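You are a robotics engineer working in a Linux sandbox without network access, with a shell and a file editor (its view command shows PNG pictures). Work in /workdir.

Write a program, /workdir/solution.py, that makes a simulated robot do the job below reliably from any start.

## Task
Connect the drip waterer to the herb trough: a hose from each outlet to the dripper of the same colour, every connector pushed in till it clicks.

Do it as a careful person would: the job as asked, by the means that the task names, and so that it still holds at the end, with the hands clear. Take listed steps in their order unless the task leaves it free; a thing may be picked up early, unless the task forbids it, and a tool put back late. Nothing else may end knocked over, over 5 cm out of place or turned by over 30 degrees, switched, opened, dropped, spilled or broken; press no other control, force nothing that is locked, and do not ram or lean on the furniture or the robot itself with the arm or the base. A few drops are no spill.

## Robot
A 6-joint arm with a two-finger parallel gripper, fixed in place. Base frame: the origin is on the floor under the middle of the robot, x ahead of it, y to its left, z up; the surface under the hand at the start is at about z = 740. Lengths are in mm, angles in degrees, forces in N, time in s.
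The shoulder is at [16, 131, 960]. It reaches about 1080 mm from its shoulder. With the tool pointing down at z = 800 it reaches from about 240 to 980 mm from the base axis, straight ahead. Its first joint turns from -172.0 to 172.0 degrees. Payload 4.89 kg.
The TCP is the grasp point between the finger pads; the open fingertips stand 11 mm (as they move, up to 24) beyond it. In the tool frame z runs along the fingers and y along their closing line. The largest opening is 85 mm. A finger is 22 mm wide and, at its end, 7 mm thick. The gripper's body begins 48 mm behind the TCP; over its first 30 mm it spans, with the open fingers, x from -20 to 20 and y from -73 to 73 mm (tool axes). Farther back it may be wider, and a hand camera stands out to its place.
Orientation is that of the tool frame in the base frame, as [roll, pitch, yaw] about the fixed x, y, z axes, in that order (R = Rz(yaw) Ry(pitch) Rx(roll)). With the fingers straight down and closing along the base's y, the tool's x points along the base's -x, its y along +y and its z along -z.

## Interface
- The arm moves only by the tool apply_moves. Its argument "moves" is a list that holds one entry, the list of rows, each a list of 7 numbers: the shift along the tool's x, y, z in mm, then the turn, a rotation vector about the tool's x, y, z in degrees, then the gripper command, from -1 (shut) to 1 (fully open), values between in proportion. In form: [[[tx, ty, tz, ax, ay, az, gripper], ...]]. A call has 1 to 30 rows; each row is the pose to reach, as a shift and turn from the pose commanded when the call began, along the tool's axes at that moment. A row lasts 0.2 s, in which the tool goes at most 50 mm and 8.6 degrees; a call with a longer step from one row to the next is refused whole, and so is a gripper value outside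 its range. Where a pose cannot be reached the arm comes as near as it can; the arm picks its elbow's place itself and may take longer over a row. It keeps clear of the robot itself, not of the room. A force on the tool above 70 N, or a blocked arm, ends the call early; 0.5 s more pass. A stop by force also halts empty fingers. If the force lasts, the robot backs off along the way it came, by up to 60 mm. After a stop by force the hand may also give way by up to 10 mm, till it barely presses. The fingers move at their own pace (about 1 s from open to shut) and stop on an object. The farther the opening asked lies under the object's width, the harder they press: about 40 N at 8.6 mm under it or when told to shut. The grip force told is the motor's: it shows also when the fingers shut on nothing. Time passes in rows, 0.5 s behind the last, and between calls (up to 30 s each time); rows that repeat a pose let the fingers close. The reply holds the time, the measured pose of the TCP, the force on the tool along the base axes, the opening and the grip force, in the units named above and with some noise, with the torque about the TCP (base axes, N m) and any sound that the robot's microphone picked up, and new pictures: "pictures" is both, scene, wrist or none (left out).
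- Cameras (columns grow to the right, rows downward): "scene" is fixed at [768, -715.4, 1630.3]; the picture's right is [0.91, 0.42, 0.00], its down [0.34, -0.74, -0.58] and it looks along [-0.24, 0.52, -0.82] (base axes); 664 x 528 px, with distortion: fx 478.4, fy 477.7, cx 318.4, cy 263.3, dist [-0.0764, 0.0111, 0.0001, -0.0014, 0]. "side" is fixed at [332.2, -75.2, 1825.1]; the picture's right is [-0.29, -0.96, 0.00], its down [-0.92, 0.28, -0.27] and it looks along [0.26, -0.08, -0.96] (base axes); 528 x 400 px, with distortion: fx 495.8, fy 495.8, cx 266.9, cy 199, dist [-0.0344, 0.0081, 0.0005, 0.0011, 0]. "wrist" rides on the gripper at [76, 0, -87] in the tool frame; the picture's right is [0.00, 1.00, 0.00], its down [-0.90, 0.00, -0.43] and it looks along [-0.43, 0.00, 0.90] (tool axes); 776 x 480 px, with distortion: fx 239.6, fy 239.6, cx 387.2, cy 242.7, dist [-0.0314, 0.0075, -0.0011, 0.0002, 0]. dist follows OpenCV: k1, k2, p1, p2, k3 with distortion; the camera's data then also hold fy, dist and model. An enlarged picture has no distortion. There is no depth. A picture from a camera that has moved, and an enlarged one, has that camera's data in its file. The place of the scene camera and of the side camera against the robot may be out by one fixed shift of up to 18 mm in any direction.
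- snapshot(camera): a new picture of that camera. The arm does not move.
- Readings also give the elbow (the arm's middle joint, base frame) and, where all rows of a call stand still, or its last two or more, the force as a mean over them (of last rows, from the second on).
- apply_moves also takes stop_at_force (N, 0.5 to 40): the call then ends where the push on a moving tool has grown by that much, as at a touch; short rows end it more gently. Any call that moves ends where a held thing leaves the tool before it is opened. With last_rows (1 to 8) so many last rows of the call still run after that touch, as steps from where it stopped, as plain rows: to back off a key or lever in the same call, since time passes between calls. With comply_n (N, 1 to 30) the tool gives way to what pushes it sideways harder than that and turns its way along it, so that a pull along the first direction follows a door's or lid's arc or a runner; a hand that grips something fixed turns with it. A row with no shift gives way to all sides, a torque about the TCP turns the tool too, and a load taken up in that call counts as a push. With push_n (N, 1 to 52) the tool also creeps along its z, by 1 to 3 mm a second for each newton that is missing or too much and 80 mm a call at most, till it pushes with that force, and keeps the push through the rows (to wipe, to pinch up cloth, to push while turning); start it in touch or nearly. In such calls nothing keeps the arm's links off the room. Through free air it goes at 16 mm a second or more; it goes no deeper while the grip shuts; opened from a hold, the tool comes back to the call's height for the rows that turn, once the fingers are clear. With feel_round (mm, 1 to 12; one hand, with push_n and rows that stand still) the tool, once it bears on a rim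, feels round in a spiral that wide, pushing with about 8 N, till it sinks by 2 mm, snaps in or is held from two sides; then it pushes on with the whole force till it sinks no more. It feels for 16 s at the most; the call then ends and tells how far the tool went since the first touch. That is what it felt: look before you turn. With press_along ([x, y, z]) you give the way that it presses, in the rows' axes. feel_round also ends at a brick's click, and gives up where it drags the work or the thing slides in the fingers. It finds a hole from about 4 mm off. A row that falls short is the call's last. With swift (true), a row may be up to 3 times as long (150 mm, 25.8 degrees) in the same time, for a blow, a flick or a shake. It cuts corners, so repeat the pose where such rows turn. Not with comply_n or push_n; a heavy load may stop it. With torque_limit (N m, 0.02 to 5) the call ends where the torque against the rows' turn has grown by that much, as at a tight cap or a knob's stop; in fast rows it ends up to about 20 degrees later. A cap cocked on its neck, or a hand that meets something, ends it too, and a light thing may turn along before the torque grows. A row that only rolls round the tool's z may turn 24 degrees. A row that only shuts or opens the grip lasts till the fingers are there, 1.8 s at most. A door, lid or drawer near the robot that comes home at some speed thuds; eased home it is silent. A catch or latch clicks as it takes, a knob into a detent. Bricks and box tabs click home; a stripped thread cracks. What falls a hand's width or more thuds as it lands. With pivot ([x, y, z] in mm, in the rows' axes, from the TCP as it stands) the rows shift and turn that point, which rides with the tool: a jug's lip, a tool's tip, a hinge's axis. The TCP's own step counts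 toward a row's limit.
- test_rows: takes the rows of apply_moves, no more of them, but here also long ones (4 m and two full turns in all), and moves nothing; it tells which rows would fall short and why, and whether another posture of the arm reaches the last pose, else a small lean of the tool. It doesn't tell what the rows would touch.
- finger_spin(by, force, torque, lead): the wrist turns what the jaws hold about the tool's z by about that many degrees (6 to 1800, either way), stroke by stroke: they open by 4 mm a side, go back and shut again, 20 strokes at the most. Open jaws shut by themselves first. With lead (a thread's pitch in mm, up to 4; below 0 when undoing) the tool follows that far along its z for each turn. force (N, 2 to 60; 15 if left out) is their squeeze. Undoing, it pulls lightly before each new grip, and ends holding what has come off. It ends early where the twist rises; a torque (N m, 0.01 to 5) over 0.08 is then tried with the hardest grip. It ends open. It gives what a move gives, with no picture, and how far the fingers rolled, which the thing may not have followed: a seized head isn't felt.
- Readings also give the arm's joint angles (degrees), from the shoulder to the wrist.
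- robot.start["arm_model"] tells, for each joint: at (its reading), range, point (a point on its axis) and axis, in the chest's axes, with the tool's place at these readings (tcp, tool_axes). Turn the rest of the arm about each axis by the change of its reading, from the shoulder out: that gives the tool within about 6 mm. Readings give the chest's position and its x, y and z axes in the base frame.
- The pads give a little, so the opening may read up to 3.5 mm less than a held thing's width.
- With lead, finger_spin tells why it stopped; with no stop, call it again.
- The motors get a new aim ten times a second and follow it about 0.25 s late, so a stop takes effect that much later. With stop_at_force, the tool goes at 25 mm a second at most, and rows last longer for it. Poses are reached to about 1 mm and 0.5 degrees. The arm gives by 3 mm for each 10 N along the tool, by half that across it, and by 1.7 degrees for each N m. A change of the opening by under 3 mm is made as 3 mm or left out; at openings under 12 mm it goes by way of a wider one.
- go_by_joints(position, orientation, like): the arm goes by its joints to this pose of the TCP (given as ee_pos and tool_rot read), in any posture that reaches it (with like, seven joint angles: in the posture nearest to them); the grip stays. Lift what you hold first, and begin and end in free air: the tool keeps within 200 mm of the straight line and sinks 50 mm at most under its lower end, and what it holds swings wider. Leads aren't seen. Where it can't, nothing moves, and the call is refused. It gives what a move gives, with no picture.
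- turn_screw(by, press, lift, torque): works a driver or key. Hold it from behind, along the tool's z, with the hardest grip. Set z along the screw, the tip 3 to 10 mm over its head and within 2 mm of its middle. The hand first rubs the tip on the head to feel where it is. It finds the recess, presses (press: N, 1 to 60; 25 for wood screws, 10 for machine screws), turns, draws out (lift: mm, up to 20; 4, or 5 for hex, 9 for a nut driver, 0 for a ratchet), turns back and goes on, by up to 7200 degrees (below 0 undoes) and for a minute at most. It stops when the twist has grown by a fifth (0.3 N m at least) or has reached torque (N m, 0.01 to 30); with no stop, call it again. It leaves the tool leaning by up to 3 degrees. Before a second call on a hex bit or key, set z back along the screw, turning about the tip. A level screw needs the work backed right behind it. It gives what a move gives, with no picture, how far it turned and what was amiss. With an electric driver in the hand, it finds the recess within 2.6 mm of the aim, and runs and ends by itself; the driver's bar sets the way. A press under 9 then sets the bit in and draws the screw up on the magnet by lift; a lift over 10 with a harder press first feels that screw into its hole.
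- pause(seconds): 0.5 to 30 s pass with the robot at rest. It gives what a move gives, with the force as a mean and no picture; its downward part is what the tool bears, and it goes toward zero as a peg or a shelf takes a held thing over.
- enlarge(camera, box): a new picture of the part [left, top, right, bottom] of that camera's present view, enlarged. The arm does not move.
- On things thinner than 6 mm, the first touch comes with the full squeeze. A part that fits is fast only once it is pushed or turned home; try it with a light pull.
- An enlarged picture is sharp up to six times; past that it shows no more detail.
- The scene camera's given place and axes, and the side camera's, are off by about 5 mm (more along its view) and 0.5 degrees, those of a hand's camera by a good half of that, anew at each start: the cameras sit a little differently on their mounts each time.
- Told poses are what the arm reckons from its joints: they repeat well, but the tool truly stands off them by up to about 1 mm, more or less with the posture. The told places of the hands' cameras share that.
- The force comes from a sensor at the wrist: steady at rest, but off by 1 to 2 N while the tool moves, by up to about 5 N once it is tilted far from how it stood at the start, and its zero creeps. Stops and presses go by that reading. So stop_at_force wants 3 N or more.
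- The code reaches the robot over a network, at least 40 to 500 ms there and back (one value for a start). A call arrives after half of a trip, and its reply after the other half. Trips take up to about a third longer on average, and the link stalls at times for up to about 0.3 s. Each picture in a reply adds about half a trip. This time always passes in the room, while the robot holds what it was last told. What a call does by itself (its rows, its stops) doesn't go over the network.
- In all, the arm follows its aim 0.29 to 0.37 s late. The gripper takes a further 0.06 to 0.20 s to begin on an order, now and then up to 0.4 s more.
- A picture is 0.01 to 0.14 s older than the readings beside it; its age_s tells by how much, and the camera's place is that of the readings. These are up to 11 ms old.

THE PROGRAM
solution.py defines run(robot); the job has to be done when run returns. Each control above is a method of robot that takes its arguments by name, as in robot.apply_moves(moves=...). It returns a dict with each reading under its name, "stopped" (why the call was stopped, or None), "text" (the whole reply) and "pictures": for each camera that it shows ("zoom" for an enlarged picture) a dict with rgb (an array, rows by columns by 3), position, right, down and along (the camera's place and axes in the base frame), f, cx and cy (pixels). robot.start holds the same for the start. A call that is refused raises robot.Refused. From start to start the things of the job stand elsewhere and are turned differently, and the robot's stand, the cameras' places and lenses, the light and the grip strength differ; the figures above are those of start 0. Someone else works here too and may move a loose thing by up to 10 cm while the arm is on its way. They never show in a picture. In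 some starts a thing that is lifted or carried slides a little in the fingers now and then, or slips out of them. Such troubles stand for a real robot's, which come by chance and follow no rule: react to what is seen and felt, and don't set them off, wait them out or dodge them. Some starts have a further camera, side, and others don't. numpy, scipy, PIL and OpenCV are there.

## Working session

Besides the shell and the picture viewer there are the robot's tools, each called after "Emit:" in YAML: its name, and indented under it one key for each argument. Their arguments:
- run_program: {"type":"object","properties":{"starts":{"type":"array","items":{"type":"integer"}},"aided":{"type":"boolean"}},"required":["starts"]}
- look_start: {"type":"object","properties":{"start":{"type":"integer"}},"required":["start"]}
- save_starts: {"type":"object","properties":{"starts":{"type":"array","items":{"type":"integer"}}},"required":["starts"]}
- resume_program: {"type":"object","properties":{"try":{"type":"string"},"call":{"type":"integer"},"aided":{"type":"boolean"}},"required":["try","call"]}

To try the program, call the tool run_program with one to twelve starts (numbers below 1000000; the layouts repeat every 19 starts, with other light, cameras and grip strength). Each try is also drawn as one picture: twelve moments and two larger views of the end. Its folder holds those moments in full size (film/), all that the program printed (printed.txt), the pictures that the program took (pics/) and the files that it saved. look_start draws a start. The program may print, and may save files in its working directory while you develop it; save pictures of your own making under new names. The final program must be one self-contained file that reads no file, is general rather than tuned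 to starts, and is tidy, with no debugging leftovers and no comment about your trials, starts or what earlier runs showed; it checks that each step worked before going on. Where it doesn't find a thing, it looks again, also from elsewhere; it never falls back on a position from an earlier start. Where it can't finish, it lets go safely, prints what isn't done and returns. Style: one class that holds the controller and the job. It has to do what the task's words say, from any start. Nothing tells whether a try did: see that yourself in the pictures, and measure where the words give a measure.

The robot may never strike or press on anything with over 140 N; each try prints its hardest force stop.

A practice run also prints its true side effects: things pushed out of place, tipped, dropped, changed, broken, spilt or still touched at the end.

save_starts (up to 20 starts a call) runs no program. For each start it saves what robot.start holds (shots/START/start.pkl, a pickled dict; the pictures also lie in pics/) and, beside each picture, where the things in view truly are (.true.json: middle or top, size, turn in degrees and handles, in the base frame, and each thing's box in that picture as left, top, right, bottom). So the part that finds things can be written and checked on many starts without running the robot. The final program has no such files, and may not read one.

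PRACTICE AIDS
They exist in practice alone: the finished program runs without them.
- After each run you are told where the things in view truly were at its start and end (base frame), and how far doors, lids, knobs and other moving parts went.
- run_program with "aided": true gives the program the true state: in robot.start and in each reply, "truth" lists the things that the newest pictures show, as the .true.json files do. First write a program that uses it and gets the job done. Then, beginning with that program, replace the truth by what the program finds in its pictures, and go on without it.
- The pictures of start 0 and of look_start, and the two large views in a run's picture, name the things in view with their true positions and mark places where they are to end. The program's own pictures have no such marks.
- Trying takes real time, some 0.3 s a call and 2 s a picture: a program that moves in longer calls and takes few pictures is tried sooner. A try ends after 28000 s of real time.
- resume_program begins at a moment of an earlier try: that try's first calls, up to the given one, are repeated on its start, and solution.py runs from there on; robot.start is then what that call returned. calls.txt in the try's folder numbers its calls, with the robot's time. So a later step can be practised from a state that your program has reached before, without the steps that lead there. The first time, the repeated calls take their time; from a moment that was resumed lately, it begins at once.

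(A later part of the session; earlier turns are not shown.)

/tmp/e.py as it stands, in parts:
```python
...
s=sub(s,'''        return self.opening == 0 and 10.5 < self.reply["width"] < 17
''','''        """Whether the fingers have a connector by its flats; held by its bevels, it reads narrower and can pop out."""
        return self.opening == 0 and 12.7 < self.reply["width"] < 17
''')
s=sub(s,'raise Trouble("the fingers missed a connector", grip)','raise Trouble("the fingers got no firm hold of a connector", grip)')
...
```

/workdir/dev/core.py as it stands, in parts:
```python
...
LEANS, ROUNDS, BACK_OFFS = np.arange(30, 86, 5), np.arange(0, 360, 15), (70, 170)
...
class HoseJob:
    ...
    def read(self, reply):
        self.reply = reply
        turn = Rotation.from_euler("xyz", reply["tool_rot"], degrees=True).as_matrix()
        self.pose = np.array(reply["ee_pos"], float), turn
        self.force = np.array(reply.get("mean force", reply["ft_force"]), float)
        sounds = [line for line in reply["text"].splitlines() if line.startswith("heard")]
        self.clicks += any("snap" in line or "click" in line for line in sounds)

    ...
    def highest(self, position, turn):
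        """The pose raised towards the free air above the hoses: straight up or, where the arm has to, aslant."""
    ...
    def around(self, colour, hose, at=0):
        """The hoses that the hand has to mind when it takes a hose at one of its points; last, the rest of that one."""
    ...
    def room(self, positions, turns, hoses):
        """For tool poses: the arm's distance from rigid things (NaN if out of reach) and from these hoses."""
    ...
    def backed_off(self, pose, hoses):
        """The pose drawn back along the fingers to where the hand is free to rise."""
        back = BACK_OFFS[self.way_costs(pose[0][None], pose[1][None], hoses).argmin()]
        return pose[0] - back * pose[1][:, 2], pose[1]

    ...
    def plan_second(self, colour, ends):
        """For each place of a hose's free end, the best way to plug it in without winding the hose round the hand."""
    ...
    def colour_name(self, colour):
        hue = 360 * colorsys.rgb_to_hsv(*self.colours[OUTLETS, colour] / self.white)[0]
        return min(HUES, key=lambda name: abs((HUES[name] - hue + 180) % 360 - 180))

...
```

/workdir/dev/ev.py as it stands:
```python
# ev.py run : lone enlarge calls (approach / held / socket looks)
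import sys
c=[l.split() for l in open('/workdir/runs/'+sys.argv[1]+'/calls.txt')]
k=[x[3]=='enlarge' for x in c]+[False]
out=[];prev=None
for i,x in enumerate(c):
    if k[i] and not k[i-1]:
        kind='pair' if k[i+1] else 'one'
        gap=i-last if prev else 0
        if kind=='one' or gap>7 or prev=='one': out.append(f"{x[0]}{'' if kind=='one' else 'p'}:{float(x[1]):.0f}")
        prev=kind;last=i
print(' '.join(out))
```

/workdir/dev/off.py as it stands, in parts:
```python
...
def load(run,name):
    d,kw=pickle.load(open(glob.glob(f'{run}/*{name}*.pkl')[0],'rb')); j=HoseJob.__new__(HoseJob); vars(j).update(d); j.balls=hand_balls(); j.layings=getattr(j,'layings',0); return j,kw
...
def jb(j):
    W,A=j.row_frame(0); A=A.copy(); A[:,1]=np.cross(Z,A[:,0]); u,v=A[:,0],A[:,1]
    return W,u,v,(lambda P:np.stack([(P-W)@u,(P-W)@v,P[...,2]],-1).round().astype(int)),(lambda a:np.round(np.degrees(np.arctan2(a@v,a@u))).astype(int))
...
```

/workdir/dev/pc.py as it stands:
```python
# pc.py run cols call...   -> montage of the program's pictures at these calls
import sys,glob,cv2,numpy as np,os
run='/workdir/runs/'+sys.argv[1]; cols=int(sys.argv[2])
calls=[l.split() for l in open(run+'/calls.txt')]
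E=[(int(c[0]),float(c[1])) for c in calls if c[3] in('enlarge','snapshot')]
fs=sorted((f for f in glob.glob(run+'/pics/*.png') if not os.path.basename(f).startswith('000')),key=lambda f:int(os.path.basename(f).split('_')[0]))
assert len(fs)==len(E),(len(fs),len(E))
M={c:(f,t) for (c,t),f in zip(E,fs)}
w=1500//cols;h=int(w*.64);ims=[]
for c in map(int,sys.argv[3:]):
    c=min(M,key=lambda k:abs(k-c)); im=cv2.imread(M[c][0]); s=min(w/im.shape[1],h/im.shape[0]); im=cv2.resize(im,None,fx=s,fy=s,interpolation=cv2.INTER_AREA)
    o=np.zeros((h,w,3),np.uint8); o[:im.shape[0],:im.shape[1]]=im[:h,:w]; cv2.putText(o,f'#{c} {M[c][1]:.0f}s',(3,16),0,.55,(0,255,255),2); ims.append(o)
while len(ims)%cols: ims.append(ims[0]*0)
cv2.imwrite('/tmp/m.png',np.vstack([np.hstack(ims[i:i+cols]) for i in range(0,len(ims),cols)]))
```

Emit:
run_program:
  starts: [179,180,181,182,184,186,188,191,193,195,197,211]

```text
start 179: the program ran to its end; ended at 1469 s after 682 calls; force stops 0; side effects: none; picture: runs/031_start179/film.png
truly, at the start (base frame, mm): drip hose middle [326.0, 668.0, 754.0]; hose connector middle [232.0, 594.0, 757.0], turned -42.0 degrees; hose connector middle [262.0, 567.0, 757.0], turned -42.0 degrees; drip hose middle [386.0, 615.0, 754.0]; hose connector middle [291.0, 540.0, 757.0], turned -42.0 degrees; hose connector middle [321.0, 514.0, 757.0], turned -42.0 degrees; drip hose middle [445.0, 561.0, 754.0]; hose connector middle [351.0, 487.0, 757.0], turned -42.0 degrees; hose connector middle [380.0, 460.0, 757.0], turned -42.0 degrees; drip hose middle [789.0, 248.0, 754.0]; hose connector middle [695.0, 174.0, 757.0], turned -42.0 degrees; hose connector middle [724.0, 147.0, 757.0], turned -42.0 degrees; drip hose middle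 [856.0, 188.0, 754.0]; hose connector middle [761.0, 114.0, 757.0], turned -42.0 degrees; hose connector middle [791.0, 87.0, 757.0], turned -42.0 degrees; drip waterer middle [552.0, 344.0, 792.0], turned -42.0 degrees
truly, at the end (base frame, mm): drip hose middle [555.0, 455.0, 956.0]; hose connector middle [608.0, 510.0, 847.0], turned -111.0 degrees; hose connector middle [493.0, 398.0, 845.0], turned -45.0 degrees; drip hose middle [574.0, 452.0, 943.0]; hose connector middle [552.0, 344.0, 845.0], turned -7.0 degrees; hose connector middle [557.0, 557.0, 847.0], turned -43.0 degrees; drip hose middle [638.0, 359.0, 934.0]; hose connector middle [712.0, 416.0, 847.0], turned -107.0 degrees; hose connector middle [524.0, 371.0, 845.0], turned -78.0 degrees; drip hose middle [593.0, 408.0, 921.0]; hose connector middle [611.0, 291.0, 845.0], turned -40.0 degrees; hose connector middle [660.0, 463.0, 847.0], turned -39.0 degrees; drip hose middle [663.0, 362.0, 947.0]; hose connector middle [763.0, 369.0, 847.0], turned -31.0 degrees; hose connector middle [582.0, 317.0, 845.0], turned -75.0 degrees; herb trough middle [676.0, 481.0, 822.0], turned -42.0 degrees
The purple hose has clicked in at both ends.
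The blue hose has clicked in at both ends.
The green hose has clicked in at both ends.
The yellow hose has clicked in at both ends.
The red hose has clicked in at both ends.

start 180: the program ran to its end; ended at 1479 s after 700 calls; force stops 0; side effects: none; picture: runs/031_start180/film.png
truly, at the start (base frame, mm): drip hose middle [642.0, -373.0, 754.0]; hose connector middle [581.0, -270.0, 757.0], turned -140.0 degrees; hose connector middle [551.0, -295.0, 757.0], turned -140.0 degrees; drip hose middle [581.0, -424.0, 754.0]; hose connector middle [520.0, -321.0, 757.0], turned -140.0 degrees; hose connector middle [490.0, -347.0, 757.0], turned -140.0 degrees; drip hose middle [520.0, -476.0, 754.0]; hose connector middle [459.0, -373.0, 757.0], turned -140.0 degrees; hose connector middle [429.0, -399.0, 757.0], turned -140.0 degrees; drip hose middle [165.0, -776.0, 754.0]; hose connector middle [104.0, -673.0, 757.0], turned -140.0 degrees; hose connector middle [74.0, -699.0, 757.0], turned -140.0 degrees; drip hose middle [96.0, -834.0, 754.0]; hose connector middle [35.0, -731.0, 757.0], turned -140.0 degrees; hose connector middle [5.0, -757.0, 757.0], turned -140.0 degrees
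truly, at the end (base frame, mm): drip hose middle [398.0, -573.0, 957.0]; hose connector middle [448.0, -631.0, 847.0], turned 147.0 degrees; hose connector middle [353.0, -504.0, 845.0], turned -152.0 degrees; drip hose middle [390.0, -600.0, 939.0]; hose connector middle [292.0, -555.0, 845.0], turned -119.0 degrees; hose connector middle [501.0, -587.0, 847.0], turned -151.0 degrees; drip hose middle [309.0, -636.0, 947.0]; hose connector middle [342.0, -721.0, 847.0], turned 160.0 degrees; hose connector middle [323.0, -530.0, 845.0], turned 165.0 degrees; drip hose middle [337.0, -587.0, 884.0]; hose connector middle [231.0, -607.0, 845.0], turned -143.0 degrees; hose connector middle [395.0, -676.0, 847.0], turned -141.0 degrees; drip hose middle [293.0, -673.0, 948.0]; hose connector middle [288.0, -766.0, 847.0], turned -153.0 degrees; hose connector middle [261.0, -581.0, 845.0], turned -154.0 degrees; drip waterer middle [292.0, -555.0, 792.0], turned -140.0 degrees
The purple hose has clicked in at both ends.
The blue hose has clicked in at both ends.
The green hose has clicked in at both ends.
The yellow hose has clicked in at both ends.
The red hose has clicked in at both ends.

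start 181: the program ran to its end; ended at 3118 s after 1286 calls; force stops 0; side effects: none; picture: runs/031_start181/film.png
truly, at the start (base frame, mm): drip hose middle [608.0, 222.0, 754.0]; hose connector middle [490.0, 239.0, 757.0], turned -89.0 degrees; hose connector middle [491.0, 199.0, 757.0], turned -89.0 degrees; drip hose middle [610.0, 142.0, 754.0]; hose connector middle [492.0, 159.0, 757.0], turned -89.0 degrees; hose connector middle [492.0, 119.0, 757.0], turned -89.0 degrees; drip hose middle [612.0, 62.0, 754.0]; hose connector middle [493.0, 79.0, 757.0], turned -89.0 degrees; hose connector middle [494.0, 39.0, 757.0], turned -89.0 degrees; drip hose middle [622.0, -403.0, 754.0]; hose connector middle [504.0, -386.0, 757.0], turned -89.0 degrees; hose connector middle [505.0, -426.0, 757.0], turned -89.0 degrees; drip hose middle [624.0, -493.0, 754.0]; hose connector middle [506.0, -476.0, 757.0], turned -89.0 degrees; hose connector middle [507.0, -516.0, 757.0], turned -89.0 degrees; drip waterer middle [528.0, -165.0, 792.0], turned -89.0 degrees
truly, at the end (base frame, mm): drip hose middle [609.0, -86.0, 956.0]; hose connector middle [688.0, -91.0, 847.0], turned -141.0 degrees; hose connector middle [528.0, -86.0, 845.0], turned -106.0 degrees; drip hose middle [621.0, -111.0, 943.0]; hose connector middle [530.0, -166.0, 845.0], turned -59.0 degrees; hose connector middle [686.0, -22.0, 847.0], turned -91.0 degrees; drip hose middle [607.0, -197.0, 951.0]; hose connector middle [691.0, -231.0, 847.0], turned -154.0 degrees; hose connector middle [529.0, -127.0, 845.0], turned 178.0 degrees; drip hose middle [650.0, -234.0, 868.0]; hose connector middle [534.0, -246.0, 846.0], turned -99.0 degrees; hose connector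 middle [689.0, -161.0, 847.0], turned -107.0 degrees; drip hose middle [612.0, -258.0, 950.0]; hose connector middle [692.0, -301.0, 847.0], turned -90.0 degrees; hose connector middle [531.0, -206.0, 845.0], turned -104.0 degrees; herb trough middle [713.0, -161.0, 822.0], turned -89.0 degrees
Purple hose: a connector is not to be seen where it was; looking again.
Purple hose: a loose end had to be laid in a better place; looking again.
Purple hose: a loose end had to be laid in a better place; looking again.
Purple hose: a loose end had to be laid in a better place; looking again.
Purple hose: a loose end had to be laid in a better place; looking again.
Purple hose: a loose end had to be laid in a better place; looking again.
Purple hose: the fingers missed a hose; looking again.
Purple hose: a loose end had to be laid in a better place; looking again.
Purple hose: a loose end had to be laid in a better place; looking again.
The purple hose has clicked in at both ends, but was not seen all along.
The blue hose has clicked in at both ends.
The green hose has clicked in at both ends.
The yellow hose has clicked in at both ends.
The red hose has clicked in at both ends.

start 182: the program ran to its end; ended at 3664 s after 1830 calls; force stops 0; side effects: none; picture: runs/031_start182/film.png
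truly, at the start (base frame, mm): drip hose middle [806.0, 242.0, 754.0]; hose connector middle [688.0, 266.0, 757.0], turned -92.0 degrees; hose connector middle [687.0, 226.0, 757.0], turned -92.0 degrees; drip hose middle [803.0, 162.0, 754.0]; hose connector middle [685.0, 186.0, 757.0], turned -92.0 degrees; hose connector middle [684.0, 146.0, 757.0], turned -92.0 degrees; drip hose middle [800.0, 82.0, 754.0]; hose connector middle [683.0, 106.0, 757.0], turned -92.0 degrees; hose connector middle [681.0, 66.0, 757.0], turned -92.0 degrees; drip hose middle [783.0, -383.0, 754.0]; hose connector middle [666.0, -358.0, 757.0], turned -92.0 degrees; hose connector middle [664.0, -398.0, 757.0], turned -92.0 degrees; drip hose middle [780.0, -472.0, 754.0]; hose connector middle [663.0, -448.0, 757.0], turned -92.0 degrees; hose connector middle [661.0, -488.0, 757.0], turned -92.0 degrees; drip waterer middle [703.0, -139.0, 792.0], turned -92.0 degrees
truly, at the end (base frame, mm): drip hose middle [754.0, -57.0, 945.0]; hose connector middle [866.0, -75.0, 847.0], turned -150.0 degrees; hose connector middle [707.0, -62.0, 846.0], turned -94.0 degrees; drip hose middle [799.0, -93.0, 942.0]; hose connector middle [703.0, -141.0, 845.0], turned -61.0 degrees; hose connector middle [868.0, -6.0, 847.0], turned -89.0 degrees; drip hose middle [773.0, -176.0, 946.0]; hose connector middle [861.0, -215.0, 847.0], turned -155.0 degrees; hose connector middle [706.0, -102.0, 845.0], turned -138.0 degrees; drip hose middle [766.0, -277.0, 841.0]; hose connector middle [700.0, -221.0, 845.0], turned -107.0 degrees; hose connector middle [825.0, -195.0, 763.0], turned 139.0 degrees; drip hose middle [795.0, -208.0, 942.0]; hose connector middle [858.0, -284.0, 847.0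], turned -77.0 degrees; hose connector middle [702.0, -181.0, 845.0], turned -97.0 degrees
Purple hose: a connector is not to be seen where it was; looking again.
Purple hose: a connector is no longer where it was seen; looking again.
Purple hose: the fingers met something beside a hose; looking again.
Purple hose: a loose end had to be laid in a better place; looking again.
Purple hose: a loose end had to be laid in a better place; looking again.
Purple hose: a loose end had to be laid in a better place; looking again.
Purple hose: a loose end had to be laid in a better place; looking again.
Purple hose: a loose end had to be laid in a better place; looking again.
Purple hose: a loose end had to be laid in a better place; looking again.
Purple hose: a loose end had to be laid in a better place; looking again.
Purple hose: a loose end had to be laid in a better place; looking again.
Purple hose: a loose end had to be laid in a better place; looking again.
Purple hose: a loose end had to be laid in a better place; looking again.
Purple hose: a loose end had to be laid in a better place; looking again.
Not done: the purple dripper has no hose.
The blue hose has clicked in at both ends.
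The green hose has clicked in at both ends.
The yellow hose has clicked in at both ends.
The red hose has clicked in at both ends.

start 184: the program ran to its end; ended at 1526 s after 715 calls; force stops 0; side effects: none; picture: runs/031_start184/film.png
truly, at the start (base frame, mm): drip hose middle [745.0, 153.0, 754.0]; hose connector middle [626.0, 164.0, 757.0], turned -86.0 degrees; hose connector middle [629.0, 124.0, 757.0], turned -86.0 degrees; drip hose middle [751.0, 74.0, 754.0]; hose connector middle [632.0, 84.0, 757.0], turned -86.0 degrees; hose connector middle [635.0, 44.0, 757.0], turned -86.0 degrees; drip hose middle [757.0, -6.0, 754.0]; hose connector middle [638.0, 5.0, 757.0], turned -86.0 degrees; hose connector middle [641.0, -35.0, 757.0], turned -86.0 degrees; drip hose middle [794.0, -470.0, 754.0]; hose connector middle [674.0, -459.0, 757.0], turned -86.0 degrees; hose connector middle [677.0, -499.0, 757.0], turned -86.0 degrees; drip hose middle [801.0, -560.0, 754.0]; hose connector middle [681.0, -549.0, 757.0], turned -86.0 degrees; hose connector middle [684.0, -589.0, 757.0], turned -86.0 degrees; drip waterer middle [687.0, -237.0, 792.0], turned -86.0 degrees
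truly, at the end (base frame, mm): drip hose middle [763.0, -159.0, 956.0]; hose connector middle [841.0, -155.0, 847.0], turned -155.0 degrees; hose connector middle [680.0, -157.0, 845.0], turned -92.0 degrees; drip hose middle [781.0, -184.0, 939.0]; hose connector middle [685.0, -237.0, 845.0], turned -85.0 degrees; hose connector middle [836.0, -86.0, 847.0], turned -91.0 degrees; drip hose middle [767.0, -258.0, 948.0]; hose connector middle [852.0, -294.0, 847.0], turned -152.0 degrees; hose connector middle [684.0, -197.0, 845.0], turned -147.0 degrees; drip hose middle [758.0, -215.0, 918.0]; hose connector middle [692.0, -316.0, 845.0], turned -87.0 degrees; hose connector middle [847.0, -225.0, 847.0], turned -80.0 degrees; drip hose middle [782.0, -302.0, 946.0]; hose connector middle [858.0, -364.0, 847.0], turned -76.0 degrees; hose connector middle [689.0, -277.0, 845.0], turned -108.0 degrees; drip waterer middle [686.0, -237.0, 792.0], turned -86.0 degrees
The purple hose has clicked in at both ends, but was not seen all along.
The blue hose has clicked in at both ends.
The green hose has clicked in at both ends.
The yellow hose has clicked in at both ends.
The red hose has clicked in at both ends.

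start 186: the program ran to its end; ended at 1486 s after 677 calls; force stops 0; side effects: none; picture: runs/031_start186/film.png
truly, at the start (base frame, mm): drip hose middle [715.0, 184.0, 754.0]; hose connector middle [598.0, 211.0, 757.0], turned -93.0 degrees; hose connector middle [596.0, 171.0, 757.0], turned -93.0 degrees; drip hose middle [710.0, 104.0, 754.0]; hose connector middle [594.0, 131.0, 757.0], turned -93.0 degrees; hose connector middle [591.0, 91.0, 757.0], turned -93.0 degrees; drip hose middle [706.0, 25.0, 754.0]; hose connector middle [589.0, 51.0, 757.0], turned -93.0 degrees; hose connector middle [587.0, 12.0, 757.0], turned -93.0 degrees; drip hose middle [679.0, -440.0, 754.0]; hose connector middle [562.0, -413.0, 757.0], turned -93.0 degrees; hose connector middle [560.0, -453.0, 757.0], turned -93.0 degrees; drip hose middle [674.0, -529.0, 754.0]; hose connector middle [557.0, -503.0, 757.0], turned -93.0 degrees; hose connector middle [554.0, -543.0, 757.0], turned -93.0 degrees; drip waterer middle [604.0, -195.0, 792.0], turned -93.0 degrees
truly, at the end (base frame, mm): drip hose middle [692.0, -131.0, 957.0]; hose connector middle [769.0, -134.0, 847.0], turned -168.0 degrees; hose connector middle [610.0, -116.0, 845.0], turned -107.0 degrees; drip hose middle [710.0, -155.0, 936.0]; hose connector middle [605.0, -195.0, 844.0], turned -49.0 degrees; hose connector middle [774.0, -65.0, 847.0], turned -105.0 degrees; drip hose middle [655.0, -266.0, 903.0]; hose connector middle [761.0, -274.0, 847.0], turned -154.0 degrees; hose connector middle [607.0, -156.0, 845.0], turned -137.0 degrees; drip hose middle [685.0, -182.0, 907.0]; hose connector middle [601.0, -275.0, 845.0], turned -102.0 degrees; hose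 connector middle [766.0, -205.0, 847.0], turned -97.0 degrees; drip hose middle [695.0, -269.0, 944.0]; hose connector middle [757.0, -344.0, 847.0], turned -92.0 degrees; hose connector middle [603.0, -236.0, 845.0], turned -124.0 degrees
The purple hose has clicked in at both ends.
The blue hose has clicked in at both ends.
The green hose has clicked in at both ends.
The yellow hose has clicked in at both ends.
The red hose has clicked in at both ends.

start 188: the program ran to its end; ended at 1809 s after 912 calls; force stops 0; side effects: none; picture: runs/031_start188/film.png
truly, at the start (base frame, mm): drip hose middle [564.0, -363.0, 754.0]; hose connector middle [501.0, -261.0, 757.0], turned -138.0 degrees; hose connector middle [471.0, -288.0, 757.0], turned -138.0 degrees; drip hose middle [505.0, -416.0, 754.0]; hose connector middle [441.0, -315.0, 757.0], turned -138.0 degrees; hose connector middle [411.0, -341.0, 757.0], turned -138.0 degrees; drip hose middle [445.0, -469.0, 754.0]; hose connector middle [381.0, -368.0, 757.0], turned -138.0 degrees; hose connector middle [351.0, -395.0, 757.0], turned -138.0 degrees; drip hose middle [98.0, -779.0, 754.0]; hose connector middle [34.0, -677.0, 757.0], turned -138.0 degrees; hose connector middle [4.0, -704.0, 757.0], turned -138.0 degrees; drip hose middle [31.0, -839.0, 754.0]; hose connector middle [-33.0, -737.0, 757.0], turned -138.0 degrees; hose connector middle [-63.0, -764.0, 757.0], turned -138.0 degrees; drip waterer middle [218.0, -553.0, 792.0], turned -138.0 degrees
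truly, at the end (base frame, mm): drip hose middle [331.0, -567.0, 957.0]; hose connector middle [378.0, -626.0, 847.0], turned 167.0 degrees; hose connector middle [278.0, -501.0, 845.0], turned -150.0 degrees; drip hose middle [245.0, -639.0, 946.0]; hose connector middle [274.0, -720.0, 847.0], turned 163.0 degrees; hose connector middle [248.0, -528.0, 845.0], turned 170.0 degrees; drip hose middle [320.0, -597.0, 939.0]; hose connector middle [218.0, -554.0, 845.0], turned -109.0 degrees; hose connector middle [430.0, -581.0, 847.0], turned -148.0 degrees; drip hose middle [247.0, -634.0, 949.0]; hose connector middle [159.0, -607.0, 845.0], turned -175.0 degrees; hose connector middle [325.0, -674.0, 847.0], turned -48.0 degrees; drip hose middle [229.0, -664.0, 947.0]; hose connector middle [221.0, -766.0, 847.0], turned -150.0 degrees; hose connector middle [188.0, -580.0, 845.0], turned -171.0 degrees; drip waterer middle [218.0, -554.0, 792.0], turned -138.0 degrees
Yellow hose: the hand met something on its way to a hose; looking again.
Purple hose: a connector is not to be seen where it was; looking again.
Blue hose: a connector is no longer where it was seen; looking again.
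The purple hose has clicked in at both ends.
The blue hose has clicked in at both ends.
The green hose has clicked in at both ends.
The yellow hose has clicked in at both ends.
The red hose has clicked in at both ends.

start 191: the program ran to its end; ended at 1490 s after 745 calls; force stops 0; side effects: none; picture: runs/031_start191/film.png
truly, at the start (base frame, mm): drip hose middle [758.0, -204.0, 754.0]; hose connector middle [691.0, -104.0, 757.0], turned -136.0 degrees; hose connector middle [662.0, -132.0, 757.0], turned -136.0 degrees; drip hose middle [700.0, -259.0, 754.0]; hose connector middle [633.0, -159.0, 757.0], turned -136.0 degrees; hose connector middle [605.0, -187.0, 757.0], turned -136.0 degrees; drip hose middle [642.0, -314.0, 754.0]; hose connector middle [576.0, -214.0, 757.0], turned -136.0 degrees; hose connector middle [547.0, -242.0, 757.0], turned -136.0 degrees; drip hose middle [306.0, -634.0, 754.0]; hose connector middle [239.0, -535.0, 757.0], turned -136.0 degrees; hose connector middle [210.0, -562.0, 757.0], turned -136.0 degrees; drip hose middle [240.0, -696.0, 754.0]; hose connector middle [173.0, -597.0, 757.0], turned -136.0 degrees; hose connector middle [144.0, -624.0, 757.0], turned -136.0 degrees; drip waterer middle [418.0, -405.0, 792.0], turned -136.0 degrees
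truly, at the end (base frame, mm): drip hose middle [529.0, -414.0, 956.0]; hose connector middle [580.0, -473.0, 847.0], turned 174.0 degrees; hose connector middle [476.0, -350.0, 845.0], turned -136.0 degrees; drip hose middle [524.0, -428.0, 946.0]; hose connector middle [418.0, -405.0, 845.0], turned -91.0 degrees; hose connector middle [631.0, -425.0, 847.0], turned -151.0 degrees; drip hose middle [459.0, -479.0, 951.0]; hose connector middle [479.0, -569.0, 847.0], turned 161.0 degrees; hose connector middle [447.0, -378.0, 845.0], turned -177.0 degrees; drip hose middle [447.0, -492.0, 954.0]; hose connector middle [361.0, -460.0, 845.0], turned -146.0 degrees; hose connector middle [529.0, -522.0, 847.0], turned -13.0 degrees; drip hose middle [419.0, -523.0, 950.0]; hose connector middle [428.0, -617.0, 847.0], turned -139.0 degrees; hose connector middle [389.0, -433.0, 845.0], turned -162.0 degrees
Purple hose: a connector is not to be seen where it was; looking again.
The purple hose has clicked in at both ends.
The blue hose has clicked in at both ends.
The green hose has clicked in at both ends.
The yellow hose has clicked in at both ends.
The red hose has clicked in at both ends.

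start 193: the program ran to its end; ended at 1930 s after 770 calls; force stops 0; side effects: none; picture: runs/031_start193/film.png
truly, at the start (base frame, mm): drip hose middle [800.0, -109.0, 754.0]; hose connector middle [727.0, -14.0, 757.0], turned -133.0 degrees; hose connector middle [700.0, -43.0, 757.0], turned -133.0 degrees; drip hose middle [745.0, -167.0, 754.0]; hose connector middle [673.0, -72.0, 757.0], turned -133.0 degrees; hose connector middle [645.0, -101.0, 757.0], turned -133.0 degrees; drip hose middle [690.0, -226.0, 754.0]; hose connector middle [618.0, -130.0, 757.0], turned -133.0 degrees; hose connector middle [590.0, -159.0, 757.0], turned -133.0 degrees; drip hose middle [372.0, -564.0, 754.0]; hose connector middle [299.0, -469.0, 757.0], turned -133.0 degrees; hose connector middle [272.0, -498.0, 757.0], turned -133.0 degrees; drip hose middle [310.0, -630.0, 754.0]; hose connector middle [238.0, -535.0, 757.0], turned -133.0 degrees; hose connector middle [210.0, -564.0, 757.0], turned -133.0 degrees
truly, at the end (base frame, mm): drip hose middle [585.0, -335.0, 957.0]; hose connector middle [638.0, -388.0, 847.0], turned 160.0 degrees; hose connector middle [531.0, -272.0, 845.0], turned -137.0 degrees; drip hose middle [582.0, -360.0, 944.0]; hose connector middle [480.0, -334.0, 844.0], turned -127.0 degrees; hose connector middle [685.0, -337.0, 847.0], turned -135.0 degrees; drip hose middle [499.0, -415.0, 939.0]; hose connector middle [542.0, -490.0, 847.0], turned 162.0 degrees; hose connector middle [505.0, -304.0, 845.0], turned -159.0 degrees; drip hose middle [537.0, -384.0, 931.0]; hose connector middle [430.0, -395.0, 845.0], turned -133.0 degrees; hose connector middle [590.0, -439.0, 847.0], turned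 -15.0 degrees; drip hose middle [490.0, -446.0, 949.0]; hose connector middle [494.0, -541.0, 847.0], turned -123.0 degrees; hose connector middle [454.0, -364.0, 845.0], turned 164.0 degrees; herb trough middle [607.0, -456.0, 822.0], turned -133.0 degrees
Green hose: a connector is no longer where it was seen; looking again.
The red hose has clicked in at both ends.
The yellow hose has clicked in at both ends.
The green hose has clicked in at both ends.
The blue hose has clicked in at both ends.
The purple hose has clicked in at both ends.

start 195: the program ran to its end; ended at 1893 s after 874 calls; force stops 0; side effects: none; picture: runs/031_start195/film.png
truly, at the start (base frame, mm): drip hose middle [668.0, -406.0, 754.0]; hose connector middle [602.0, -305.0, 757.0], turned -137.0 degrees; hose connector middle [573.0, -332.0, 757.0], turned -137.0 degrees; drip hose middle [609.0, -460.0, 754.0]; hose connector middle [543.0, -359.0, 757.0], turned -137.0 degrees; hose connector middle [514.0, -387.0, 757.0], turned -137.0 degrees; drip hose middle [550.0, -514.0, 754.0]; hose connector middle [485.0, -414.0, 757.0], turned -137.0 degrees; hose connector middle [455.0, -441.0, 757.0], turned -137.0 degrees; drip hose middle [208.0, -830.0, 754.0]; hose connector middle [143.0, -729.0, 757.0], turned -137.0 degrees; hose connector middle [114.0, -756.0, 757.0], turned -137.0 degrees; drip hose middle [142.0, -891.0, 754.0]; hose connector middle [77.0, -790.0, 757.0], turned -137.0 degrees; hose connector middle [47.0, -817.0, 757.0], turned -137.0 degrees; drip waterer middle [325.0, -602.0, 792.0], turned -137.0 degrees
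truly, at the end (base frame, mm): drip hose middle [434.0, -615.0, 956.0]; hose connector middle [485.0, -672.0, 847.0], turned 160.0 degrees; hose connector middle [383.0, -548.0, 845.0], turned -137.0 degrees; drip hose middle [426.0, -645.0, 938.0]; hose connector middle [324.0, -602.0, 845.0], turned -94.0 degrees; hose connector middle [536.0, -625.0, 847.0], turned -150.0 degrees; drip hose middle [334.0, -690.0, 936.0]; hose connector middle [382.0, -767.0, 847.0], turned 160.0 degrees; hose connector middle [354.0, -576.0, 845.0], turned 169.0 degrees; drip hose middle [386.0, -644.0, 913.0]; hose connector middle [266.0, -656.0, 845.0], turned -144.0 degrees; hose connector middle [433.0, -720.0, 847.0], turned -156.0 degrees; drip hose middle [344.0, -711.0, 940.0]; hose connector middle [331.0, -814.0, 847.0], turned -120.0 degrees; hose connector middle [295.0, -629.0, 845.0], turned -165.0 degrees; drip waterer middle [324.0, -602.0, 792.0], turned -137.0 degrees
Blue hose: a connector is no longer where it was seen; looking again.
Blue hose: the fingers got no firm hold of a connector; looking again.
The purple hose has clicked in at both ends, but was not seen all along.
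The blue hose has clicked in at both ends.
The green hose has clicked in at both ends.
The yellow hose has clicked in at both ends.
The red hose has clicked in at both ends.

start 197: the program ran to its end; ended at 2932 s after 1245 calls; force stops 0; side effects: none; picture: runs/031_start197/film.png
truly, at the start (base frame, mm): drip hose middle [483.0, 441.0, 754.0]; hose connector middle [365.0, 460.0, 757.0], turned -90.0 degrees; hose connector middle [365.0, 420.0, 757.0], turned -90.0 degrees; drip hose middle [483.0, 361.0, 754.0]; hose connector middle [365.0, 380.0, 757.0], turned -90.0 degrees; hose connector middle [365.0, 340.0, 757.0], turned -90.0 degrees; drip hose middle [484.0, 281.0, 754.0]; hose connector middle [365.0, 300.0, 757.0], turned -90.0 degrees; hose connector middle [366.0, 260.0, 757.0], turned -90.0 degrees; drip hose middle [486.0, -184.0, 754.0]; hose connector middle [367.0, -165.0, 757.0], turned -90.0 degrees; hose connector middle [367.0, -205.0, 757.0], turned -90.0 degrees; drip hose middle [486.0, -274.0, 754.0]; hose connector middle [368.0, -255.0, 757.0], turned -90.0 degrees; hose connector middle [368.0, -295.0, 757.0], turned -90.0 degrees; drip waterer middle [396.0, 55.0, 792.0], turned -90.0 degrees
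truly, at the end (base frame, mm): drip hose middle [481.0, 124.0, 957.0]; hose connector middle [557.0, 126.0, 847.0], turned -155.0 degrees; hose connector middle [397.0, 137.0, 845.0], turned -136.0 degrees; drip hose middle [476.0, 131.0, 949.0]; hose connector middle [398.0, 57.0, 846.0], turned 16.0 degrees; hose connector middle [556.0, 196.0, 847.0], turned -89.0 degrees; drip hose middle [485.0, 60.0, 944.0]; hose connector middle [557.0, -13.0, 847.0], turned -154.0 degrees; hose connector middle [399.0, 97.0, 845.0], turned 154.0 degrees; drip hose middle [451.0, 70.0, 879.0]; hose connector middle [398.0, -23.0, 845.0], turned -28.0 degrees; hose connector middle [556.0, 57.0, 847.0], turned -100.0 degrees; drip hose middle [481.0, -38.0, 946.0]; hose connector middle [557.0, -83.0, 847.0], turned -89.0 degrees; hose connector middle [399.0, 16.0, 846.0], turned -47.0 degrees
Purple hose: a loose end had to be laid in a better place; looking again.
Purple hose: a loose end had to be laid in a better place; looking again.
Purple hose: the fingers met something beside a hose; looking again.
Purple hose: the fingers met something beside a hose; looking again.
Purple hose: a loose end had to be laid in a better place; looking again.
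Blue hose: a connector is no longer where it was seen; looking again.
The red hose has clicked in at both ends, but was not seen all along.
The yellow hose has clicked in at both ends.
The green hose has clicked in at both ends, but was not seen all along.
The blue hose has clicked in at both ends.
The purple hose has clicked in at both ends, but was not seen all along.

start 211: the program ran to its end; ended at 1836 s after 778 calls; force stops 0; side effects: none; picture: runs/031_start211/film.png
truly, at the start (base frame, mm): drip hose middle [672.0, -464.0, 754.0]; hose connector middle [608.0, -362.0, 757.0], turned -139.0 degrees; hose connector middle [578.0, -388.0, 757.0], turned -139.0 degrees; drip hose middle [611.0, -517.0, 754.0]; hose connector middle [548.0, -415.0, 757.0], turned -139.0 degrees; hose connector middle [518.0, -441.0, 757.0], turned -139.0 degrees; drip hose middle [551.0, -569.0, 754.0]; hose connector middle [488.0, -467.0, 757.0], turned -139.0 degrees; hose connector middle [458.0, -494.0, 757.0], turned -139.0 degrees; drip hose middle [202.0, -877.0, 754.0]; hose connector middle [139.0, -775.0, 757.0], turned -139.0 degrees; hose connector middle [109.0, -801.0, 757.0], turned -139.0 degrees; drip hose middle [135.0, -936.0, 754.0]; hose connector middle [72.0, -834.0, 757.0], turned -139.0 degrees; hose connector middle [42.0, -861.0, 757.0], turned -139.0 degrees; drip waterer middle [324.0, -651.0, 792.0], turned -139.0 degrees
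truly, at the end (base frame, mm): drip hose middle [432.0, -668.0, 957.0]; hose connector middle [483.0, -726.0, 847.0], turned 140.0 degrees; hose connector middle [384.0, -600.0, 845.0], turned -151.0 degrees; drip hose middle [426.0, -693.0, 940.0]; hose connector middle [324.0, -653.0, 845.0], turned -106.0 degrees; hose connector middle [535.0, -680.0, 847.0], turned -149.0 degrees; drip hose middle [374.0, -729.0, 940.0]; hose connector middle [378.0, -819.0, 847.0], turned 165.0 degrees; hose connector middle [355.0, -627.0, 845.0], turned 132.0 degrees; drip hose middle [385.0, -701.0, 919.0]; hose connector middle [265.0, -705.0, 845.0], turned -145.0 degrees; hose connector middle [430.0, -773.0, 847.0], turned -143.0 degrees; drip hose middle [325.0, -769.0, 948.0]; hose connector middle [325.0, -865.0, 847.0], turned -136.0 degrees; hose connector middle [294.0, -679.0, 845.0], turned -154.0 degrees; herb trough middle [446.0, -791.0, 822.0], turned -139.0 degrees
Blue hose: a loose end had to be laid in a better place; looking again.
The purple hose has clicked in at both ends.
The blue hose has clicked in at both ends.
The green hose has clicked in at both ends.
The yellow hose has clicked in at both ends.
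The red hose has clicked in at both ends.
```

```bash
cd /workdir; for r in 031_start181 031_start182 031_start188 031_start191 028_start162; do echo $r $(python3 dev/ev.py $r | cut -d' ' -f14-34); done; grep -h 'PLAN2 purple' runs/02[67]*/log.txt runs/030*/log.txt | sed 's/.*from//' | paste -sd'|'; ls runs/027_start153/*plan2* runs/027_start153/*approach* | head -12 | xargs -n1 basename | paste -sd' '
```

```text
031_start181 149:344 155p:366 174p:409 203:484 206:492 217p:522 236p:566 265:632 274p:661 343p:828 412p:994 480p:1156 550p:1329 620p:1499 683p:1652 747p:1800 816p:1968 870:2077 873:2084 882p:2120 902p:2165
031_start182 149:307 153p:325 173p:364 202:433 205:439 216p:466 236p:506 266:570 274p:583 354:714 363p:737 417:827 427p:857 496p:1007 592p:1191 685p:1372 752p:1500 847p:1682 943p:1860 1038p:2041 1066:2110
031_start188 226:424 230p:441 249p:478 278:537 281:544 292p:572 311p:609 341:671 349p:685 403:770 406:776 418p:808 438p:846 468:913 476p:926 554:1050 557:1056 568p:1086 588p:1125 616:1170 619:1177
031_start191 148:274 152p:291 171p:327 200:388 203:394 214p:421 233p:457 262:512 270p:526 324:616 327:622 339p:652 359p:689 388:754 391:760 402p:791 422p:828 452:877 455:883 462p:911 482p:949
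028_start162 149:304 153p:322 172p:360 201:427 204:433 215p:461 234p:500 263:563 271p:576 339p:724 408p:870 477p:1017 548p:1162 616p:1299 683p:1428 747p:1548 850:1713 853:1720 859p:1748 879p:1788 907:1850
 [  19 -151  774] lean 35 g 11 h -41 cost 57| [   6 -152  774] lean 35 g 19 h -32 cost 47| [  46 -117  772] lean 35 g 136 h -45 cost 70| [  26 -146  775] lean 30 g 25 h -25 cost 58| [   2 -151  774] lean 40 g 145 h -46 cost 33| [  32 -145  774] lean 35 g 31 h -31 cost 55| [  24 -149  774] lean 35 g 16 h -20 cost 46| [   2 -152  774] lean 35 g 24 h -31 cost 45| [  15 -154  775] lean 35 g 22 h -27 cost 50| [  20 -150  774] lean 35 g 15 h -19 cost 47| [  -9 -150  774] lean 35 g 165 h -42 cost 29| [  20 -149  774] lean 35 g 23 h -18 cost 47| [   9 -151  775] lean 35 g 16 h -32 cost 54| [   7 -152  774] lean 40 g 151 h -44 cost 49| [  35 -140  773] lean 35 g 33 h -29 cost 52| [  14 -151  774] lean 35 g 15 h -27 cost 52| [  25 -145  772] lean 35 g 21 h -28 cost 51| [   4 -152  775] lean 30 g 177 h -33 cost 33| [  26 -119  772] lean 35 g 109 h -30 cost 66| [  12 -153  774] lean 35 g 4 h -26 cost 53| [  16 -153  774] lean 35 g 20 h -41 cost 55| [  30 -146  774] lean 35 g 27 h -28 cost 52| [  15 -153  773] lean 35 g 17 h -27 cost 49
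0085_approach.pkl 0138_plan2.pkl 0145_approach.pkl 0200_approach.pkl 0254_plan2.pkl 0262_approach.pkl 0317_plan2.pkl 0324_approach.pkl 0383_approach.pkl 0438_plan2.pkl 0446_approach.pkl 0506_approach.pkl
```

```bash
cd /workdir; i=0; for a in "031_start181 237 247 265 275" "031_start182 237 247 266 275" "031_start191 234 244 262 271" "027_start153 233 243 262 272"; do set -- $a; python3 dev/pc.py $1 4 $2 $3 $4 $5; cp /tmp/m.png /tmp/m$i.png; i=$((i+1)); done; python3 -c "
import cv2,numpy as np
cv2.imwrite('/tmp/m.png',np.vstack([cv2.imread(f'/tmp/m{i}.png') for i in range(4)]))"; grep -A22 'PLAN2 purple' runs/027_start153/log.txt | head -22 | cut -c1-150
```

```text
#254 t490 PLAN2 purple D from [   7 -152  774] lean 40 g 151 h -44 cost 49
  .#255 t505.9 p [ 585.8 -448.8 1085.6] F [-1.38, -1.78, 0.44] w 29.6 q [ -41   46    0   37   56  123 -138] 
  .#256 t510.9 p [ 418.6 -533.  1086.5] F [-1.6, -1.7, -0.2] w 29.6 q [-61  51   0  24  36 108  17] 
  .#257 t515.7 p [ 270.7 -567.1 1081.8] F [-1.1, -1.4, 0.6] w 29.6 q [-81  54   0  22  23  94 163] 
  .#258 t517.2 p [ 303.4 -576.1  946.7] F [-1.4, -1.4, 0.4] w 29.6 q [-78  56   0  38  41  92 164] 
  .#259 t522.8 p [ 331.  -584.2  832.6] F [-1.0, -2.2, 0.1] w 29.6 q [-77  63   0  40  51  91 165] 
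  .#260 t523.8 p [ 331.  -584.2  832.7] F [-0.96, -2.07, 0.19] w 29.6 q [-77  63   0  40  51  91 165] 
  .#261 t524.9 p [ 331.  -584.2  832.7] F [-0.94, -2.08, 0.19] w 29.6 q [-77  63   0  40  51  91 165] 
#262 t525 TROUBLE a connector is no longer where it was seen
  .#263 t526.5 p [ 331.  -584.2  832.7] F [-0.92, -2.11, 0.17] w 29.6 q [-77  63   0  40  51  91 165] 
  .#264 t528.1 p [ 331.  -584.2  832.7] F [-0.93, -2.16, 0.17] w 29.6 q [-77  63   0  40  51  91 165] 
   #265 t533.0 p [ 341.9 -627.9  867.7] F [-0.6, -1.6, -0.7] w 29.6 q [-77  79   0   3  30  91 165] ['out of reach, approached as far as the arm can: 
#265 t533 STOP in go<let_go<recover [ 108 -210  868] [-0.6 -1.6 -0.7] ow 21 (row 21: joint 3 at its end (1 is at the sho
  .#266 t534.0 p [ 341.8 -627.8  867.8] F [-0.58, -1.54, -0.82] w 29.6 q [-77  79   0   3  30  91 165] 
  .#267 t535.0 p [ 341.8 -627.8  867.8] F [-0.56, -1.56, -0.86] w 29.6 q [-77  79   0   3  30  91 165] 
  .#268 t537.6 p [ 564.9 -484.8 1109.4] F [-1.0, -1.5, -0.1] w 29.6 q [-50  52   0  16  44 105 165] 
  .#269 t538.8 p [ 564.5 -484.8 1109.5] F [-1.32, -1.57, 0.26] w 29.6 q [-50  52   0  16  44 104 165] 
  .#272 t540.3 p [ 564.5 -484.9 1109.5] F [-1.28, -1.56, 0.23] w 29.6 q [-50  52   0  16  44 104 165] 
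  .#273 t543.1 p [ 247.7 -577.4 1173. ] F [0.5, 3.1, 0.1] w 29.6 q [-98  22   0  61  56  57 158] 
  .#274 t544.3 p [ 247.9 -577.3 1173. ] F [0.56, 2.96, 0.15] w 29.6 q [-98  22   0  61  56  58 158] 
  .#277 t545.8 p [ 247.9 -577.3 1173. ] F [0.53, 2.91, 0.12] w 29.6 q [-98  22   0  61  56  58 158] 
  .#278 t550.4 p [ 443.9 -521.4 1121.6] F [-0.8, -0.6, -0.1] w 29.6 q [-68  22   0  65  82  83  52] 
```

View /tmp/m.png

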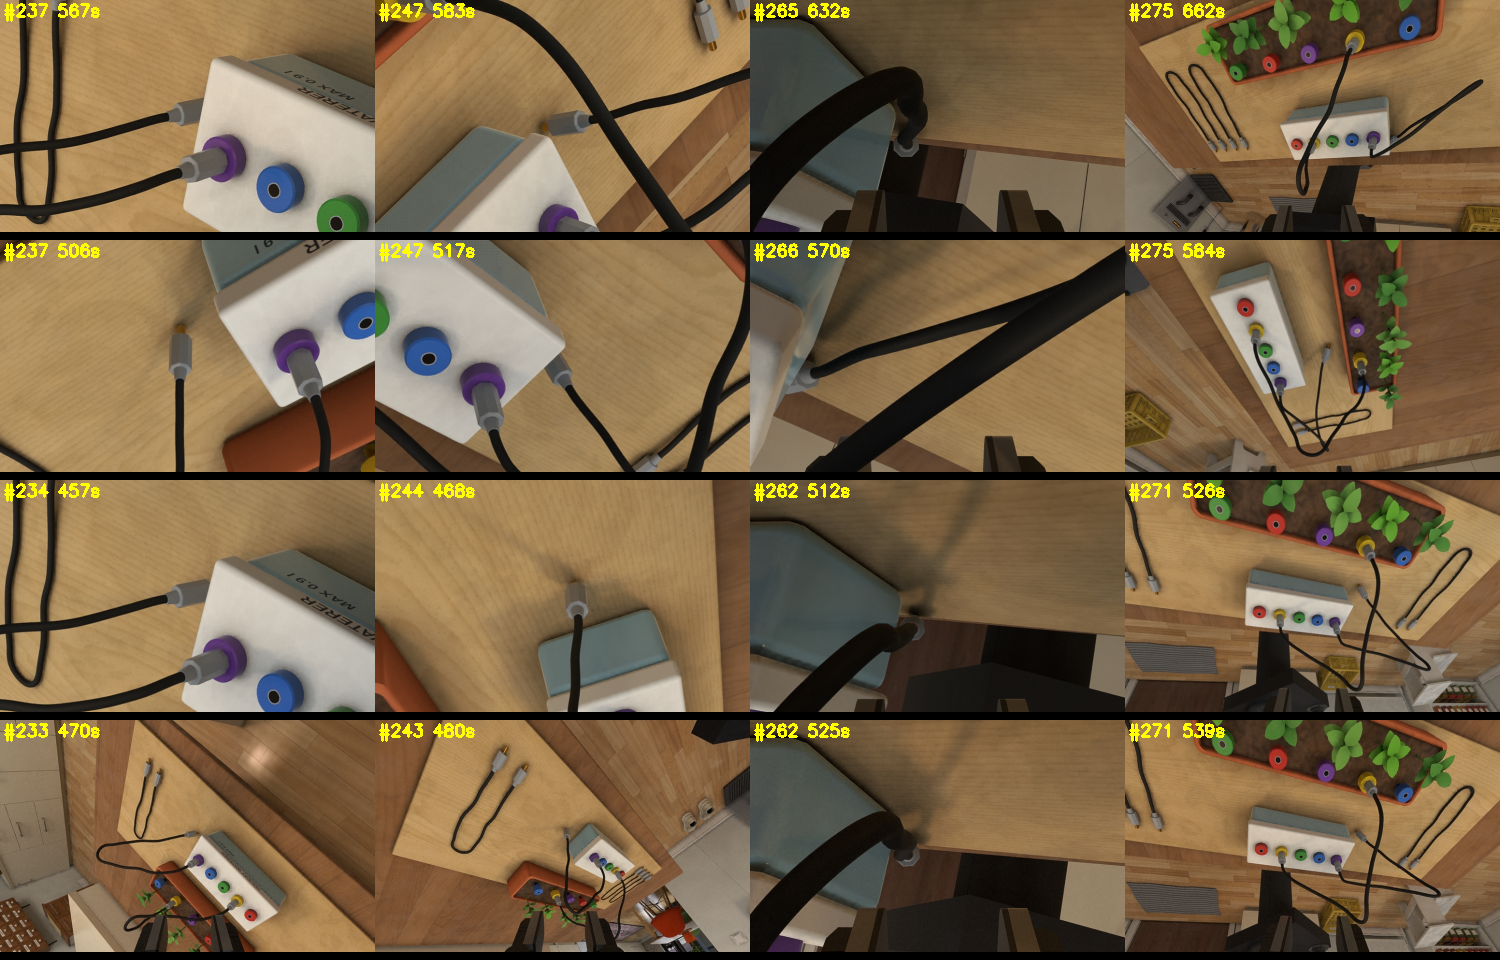

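```bash
cd /workdir; cat > dev/t27.py <<'E'
# second-end plans: per grip heading, the parts of the cost
exec(open('/workdir/dev/off.py').read())
for a in sys.argv[1:]:
    run='runs/'+a
    for f in sorted(glob.glob(f'{run}/*_plan2.pkl')):
        j,kw=load(run,f.split('/')[-1][:-4]); c=kw['colour']
        if j.colour_name(c)=='purple': break
    W,u,v,bo,hd=jb(j); conn,hose=kw['ends'][0]
    bp=j.best_pair
    def spy(g,s,e):
        r=bp(g,s,e); e=np.broadcast_to(e,(len(LEANS),24,24)); tot=g[2][:,:,None]+s[2][:,None]+e; out=[]
        for k in range(24):
            if tot[:,k].min()<tot.min()+14:
                l,w=np.unravel_index(tot[:,k].argmin(),tot[:,k].shape); P,T=g[0][l,k],g[1][l,k]; own=j.around(c,hose)[-1:]
                b=j.backed_off((P,T),j.around(c,hose)); hi=j.highest(*b)
                way=np.concatenate([np.linspace(P,b[0],8),np.linspace(b[0],hi[0],20)]); soft=j.room(way,T,own)[1]
                out.append(f"g{hd(T[:,2])} {tot[l,k,w]:.0f}={g[2][l,k]:.0f}+{s[2][l,w]:.0f}+{e[l,k,w]:.0f} own{soft.min():.0f}@{soft.argmin()}")
        print(a[4:],bo(conn[0])[:2],'pick',hd(r[0][1][1][:,2]),'|',' | '.join(out)); return r
    j.best_pair=spy; j.plan_second(c,kw['ends'])
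E
python3 dev/t27.py 027_start153 027_start150 027_start158 027_start147 027_start152 027_start148 027_start146 026_start143 026_start142 026_start136 030_start154 2>&1 | cut -c1-260
```

```text
start153 [   7 -152] pick 151 | g151 43=32+2+9 own-2@19 | g59 54=8+1+45 own6@0 | g47 51=7+1+44 own8@0 | g34 49=5+1+42 own11@0 | g20 49=6+1+42 own13@0 | g4 49=6+1+42 own15@0
start150 [  -9 -150] pick 165 | g165 25=19+1+5 own7@0 | g152 26=19+1+5 own-4@18 | g140 25=19+1+6 own-9@18 | g128 38=30+1+6 own-5@16
start158 [   4 -152] pick 177 | g177 30=23+2+5 own-2@0 | g148 29=18+3+8 own12@0
start147 [   1 -152] pick 24 | g75 56=10+1+45 own6@0 | g64 52=8+1+43 own8@0 | g52 47=5+1+42 own9@0 | g39 45=3+1+41 own10@0 | g24 43=2+1+40 own11@0 | g5 45=3+1+41 own12@0
start152 [   9 -151] pick 16 | g142 50=41+3+6 own-5@17 | g132 58=47+3+7 own-15@15 | g66 62=11+3+48 own4@0 | g55 56=8+3+46 own6@0 | g43 55=8+3+44 own8@0 | g30 53=7+3+43 own11@0 | g16 52=7+3+43 own13@0 | g0 56=10+3+43 own14@0
start148 [  15 -153] pick 22 | g77 59=10+4+45 own4@0 | g65 56=8+4+43 own7@0 | g52 51=5+4+42 own9@0 | g38 49=3+4+41 own12@0 | g22 48=3+4+41 own14@0 | g2 52=6+4+42 own15@0
start146 [  24 -150] pick 16 | g72 51=7+2+42 own6@0 | g60 49=6+2+40 own9@0 | g47 46=5+2+39 own11@0 | g33 46=6+2+38 own13@0 | g16 44=4+2+38 own15@0
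start143 [   2 -151] pick 145 | g163 41=33+3+4 own-5@0 | g145 28=16+3+8 own-4@18
start142 [  26 -146] pick 25 | g83 69=18+4+47 own3@0 | g71 59=10+4+45 own5@0 | g59 56=8+4+43 own7@0 | g47 58=12+4+42 own10@0 | g39 63=16+8+39 own3@0 | g25 57=10+8+38 own5@0
start136 [   6 -152] pick 19 | g126 50=36+7+6 own1@0 | g72 56=10+1+46 own5@0 | g60 53=8+1+44 own7@0 | g48 49=5+1+43 own9@0 | g35 46=3+1+42 own11@0 | g19 45=2+1+41 own13@0 | g8 49=9+6+34 own5@0
start154 [  12 -153] pick 4 | g72 63=11+6+46 own4@0 | g60 58=8+6+45 own7@0 | g48 55=6+6+43 own9@0 | g35 53=6+6+42 own12@0 | g20 52=5+6+42 own14@0 | g4 52=5+6+42 own16@0
```

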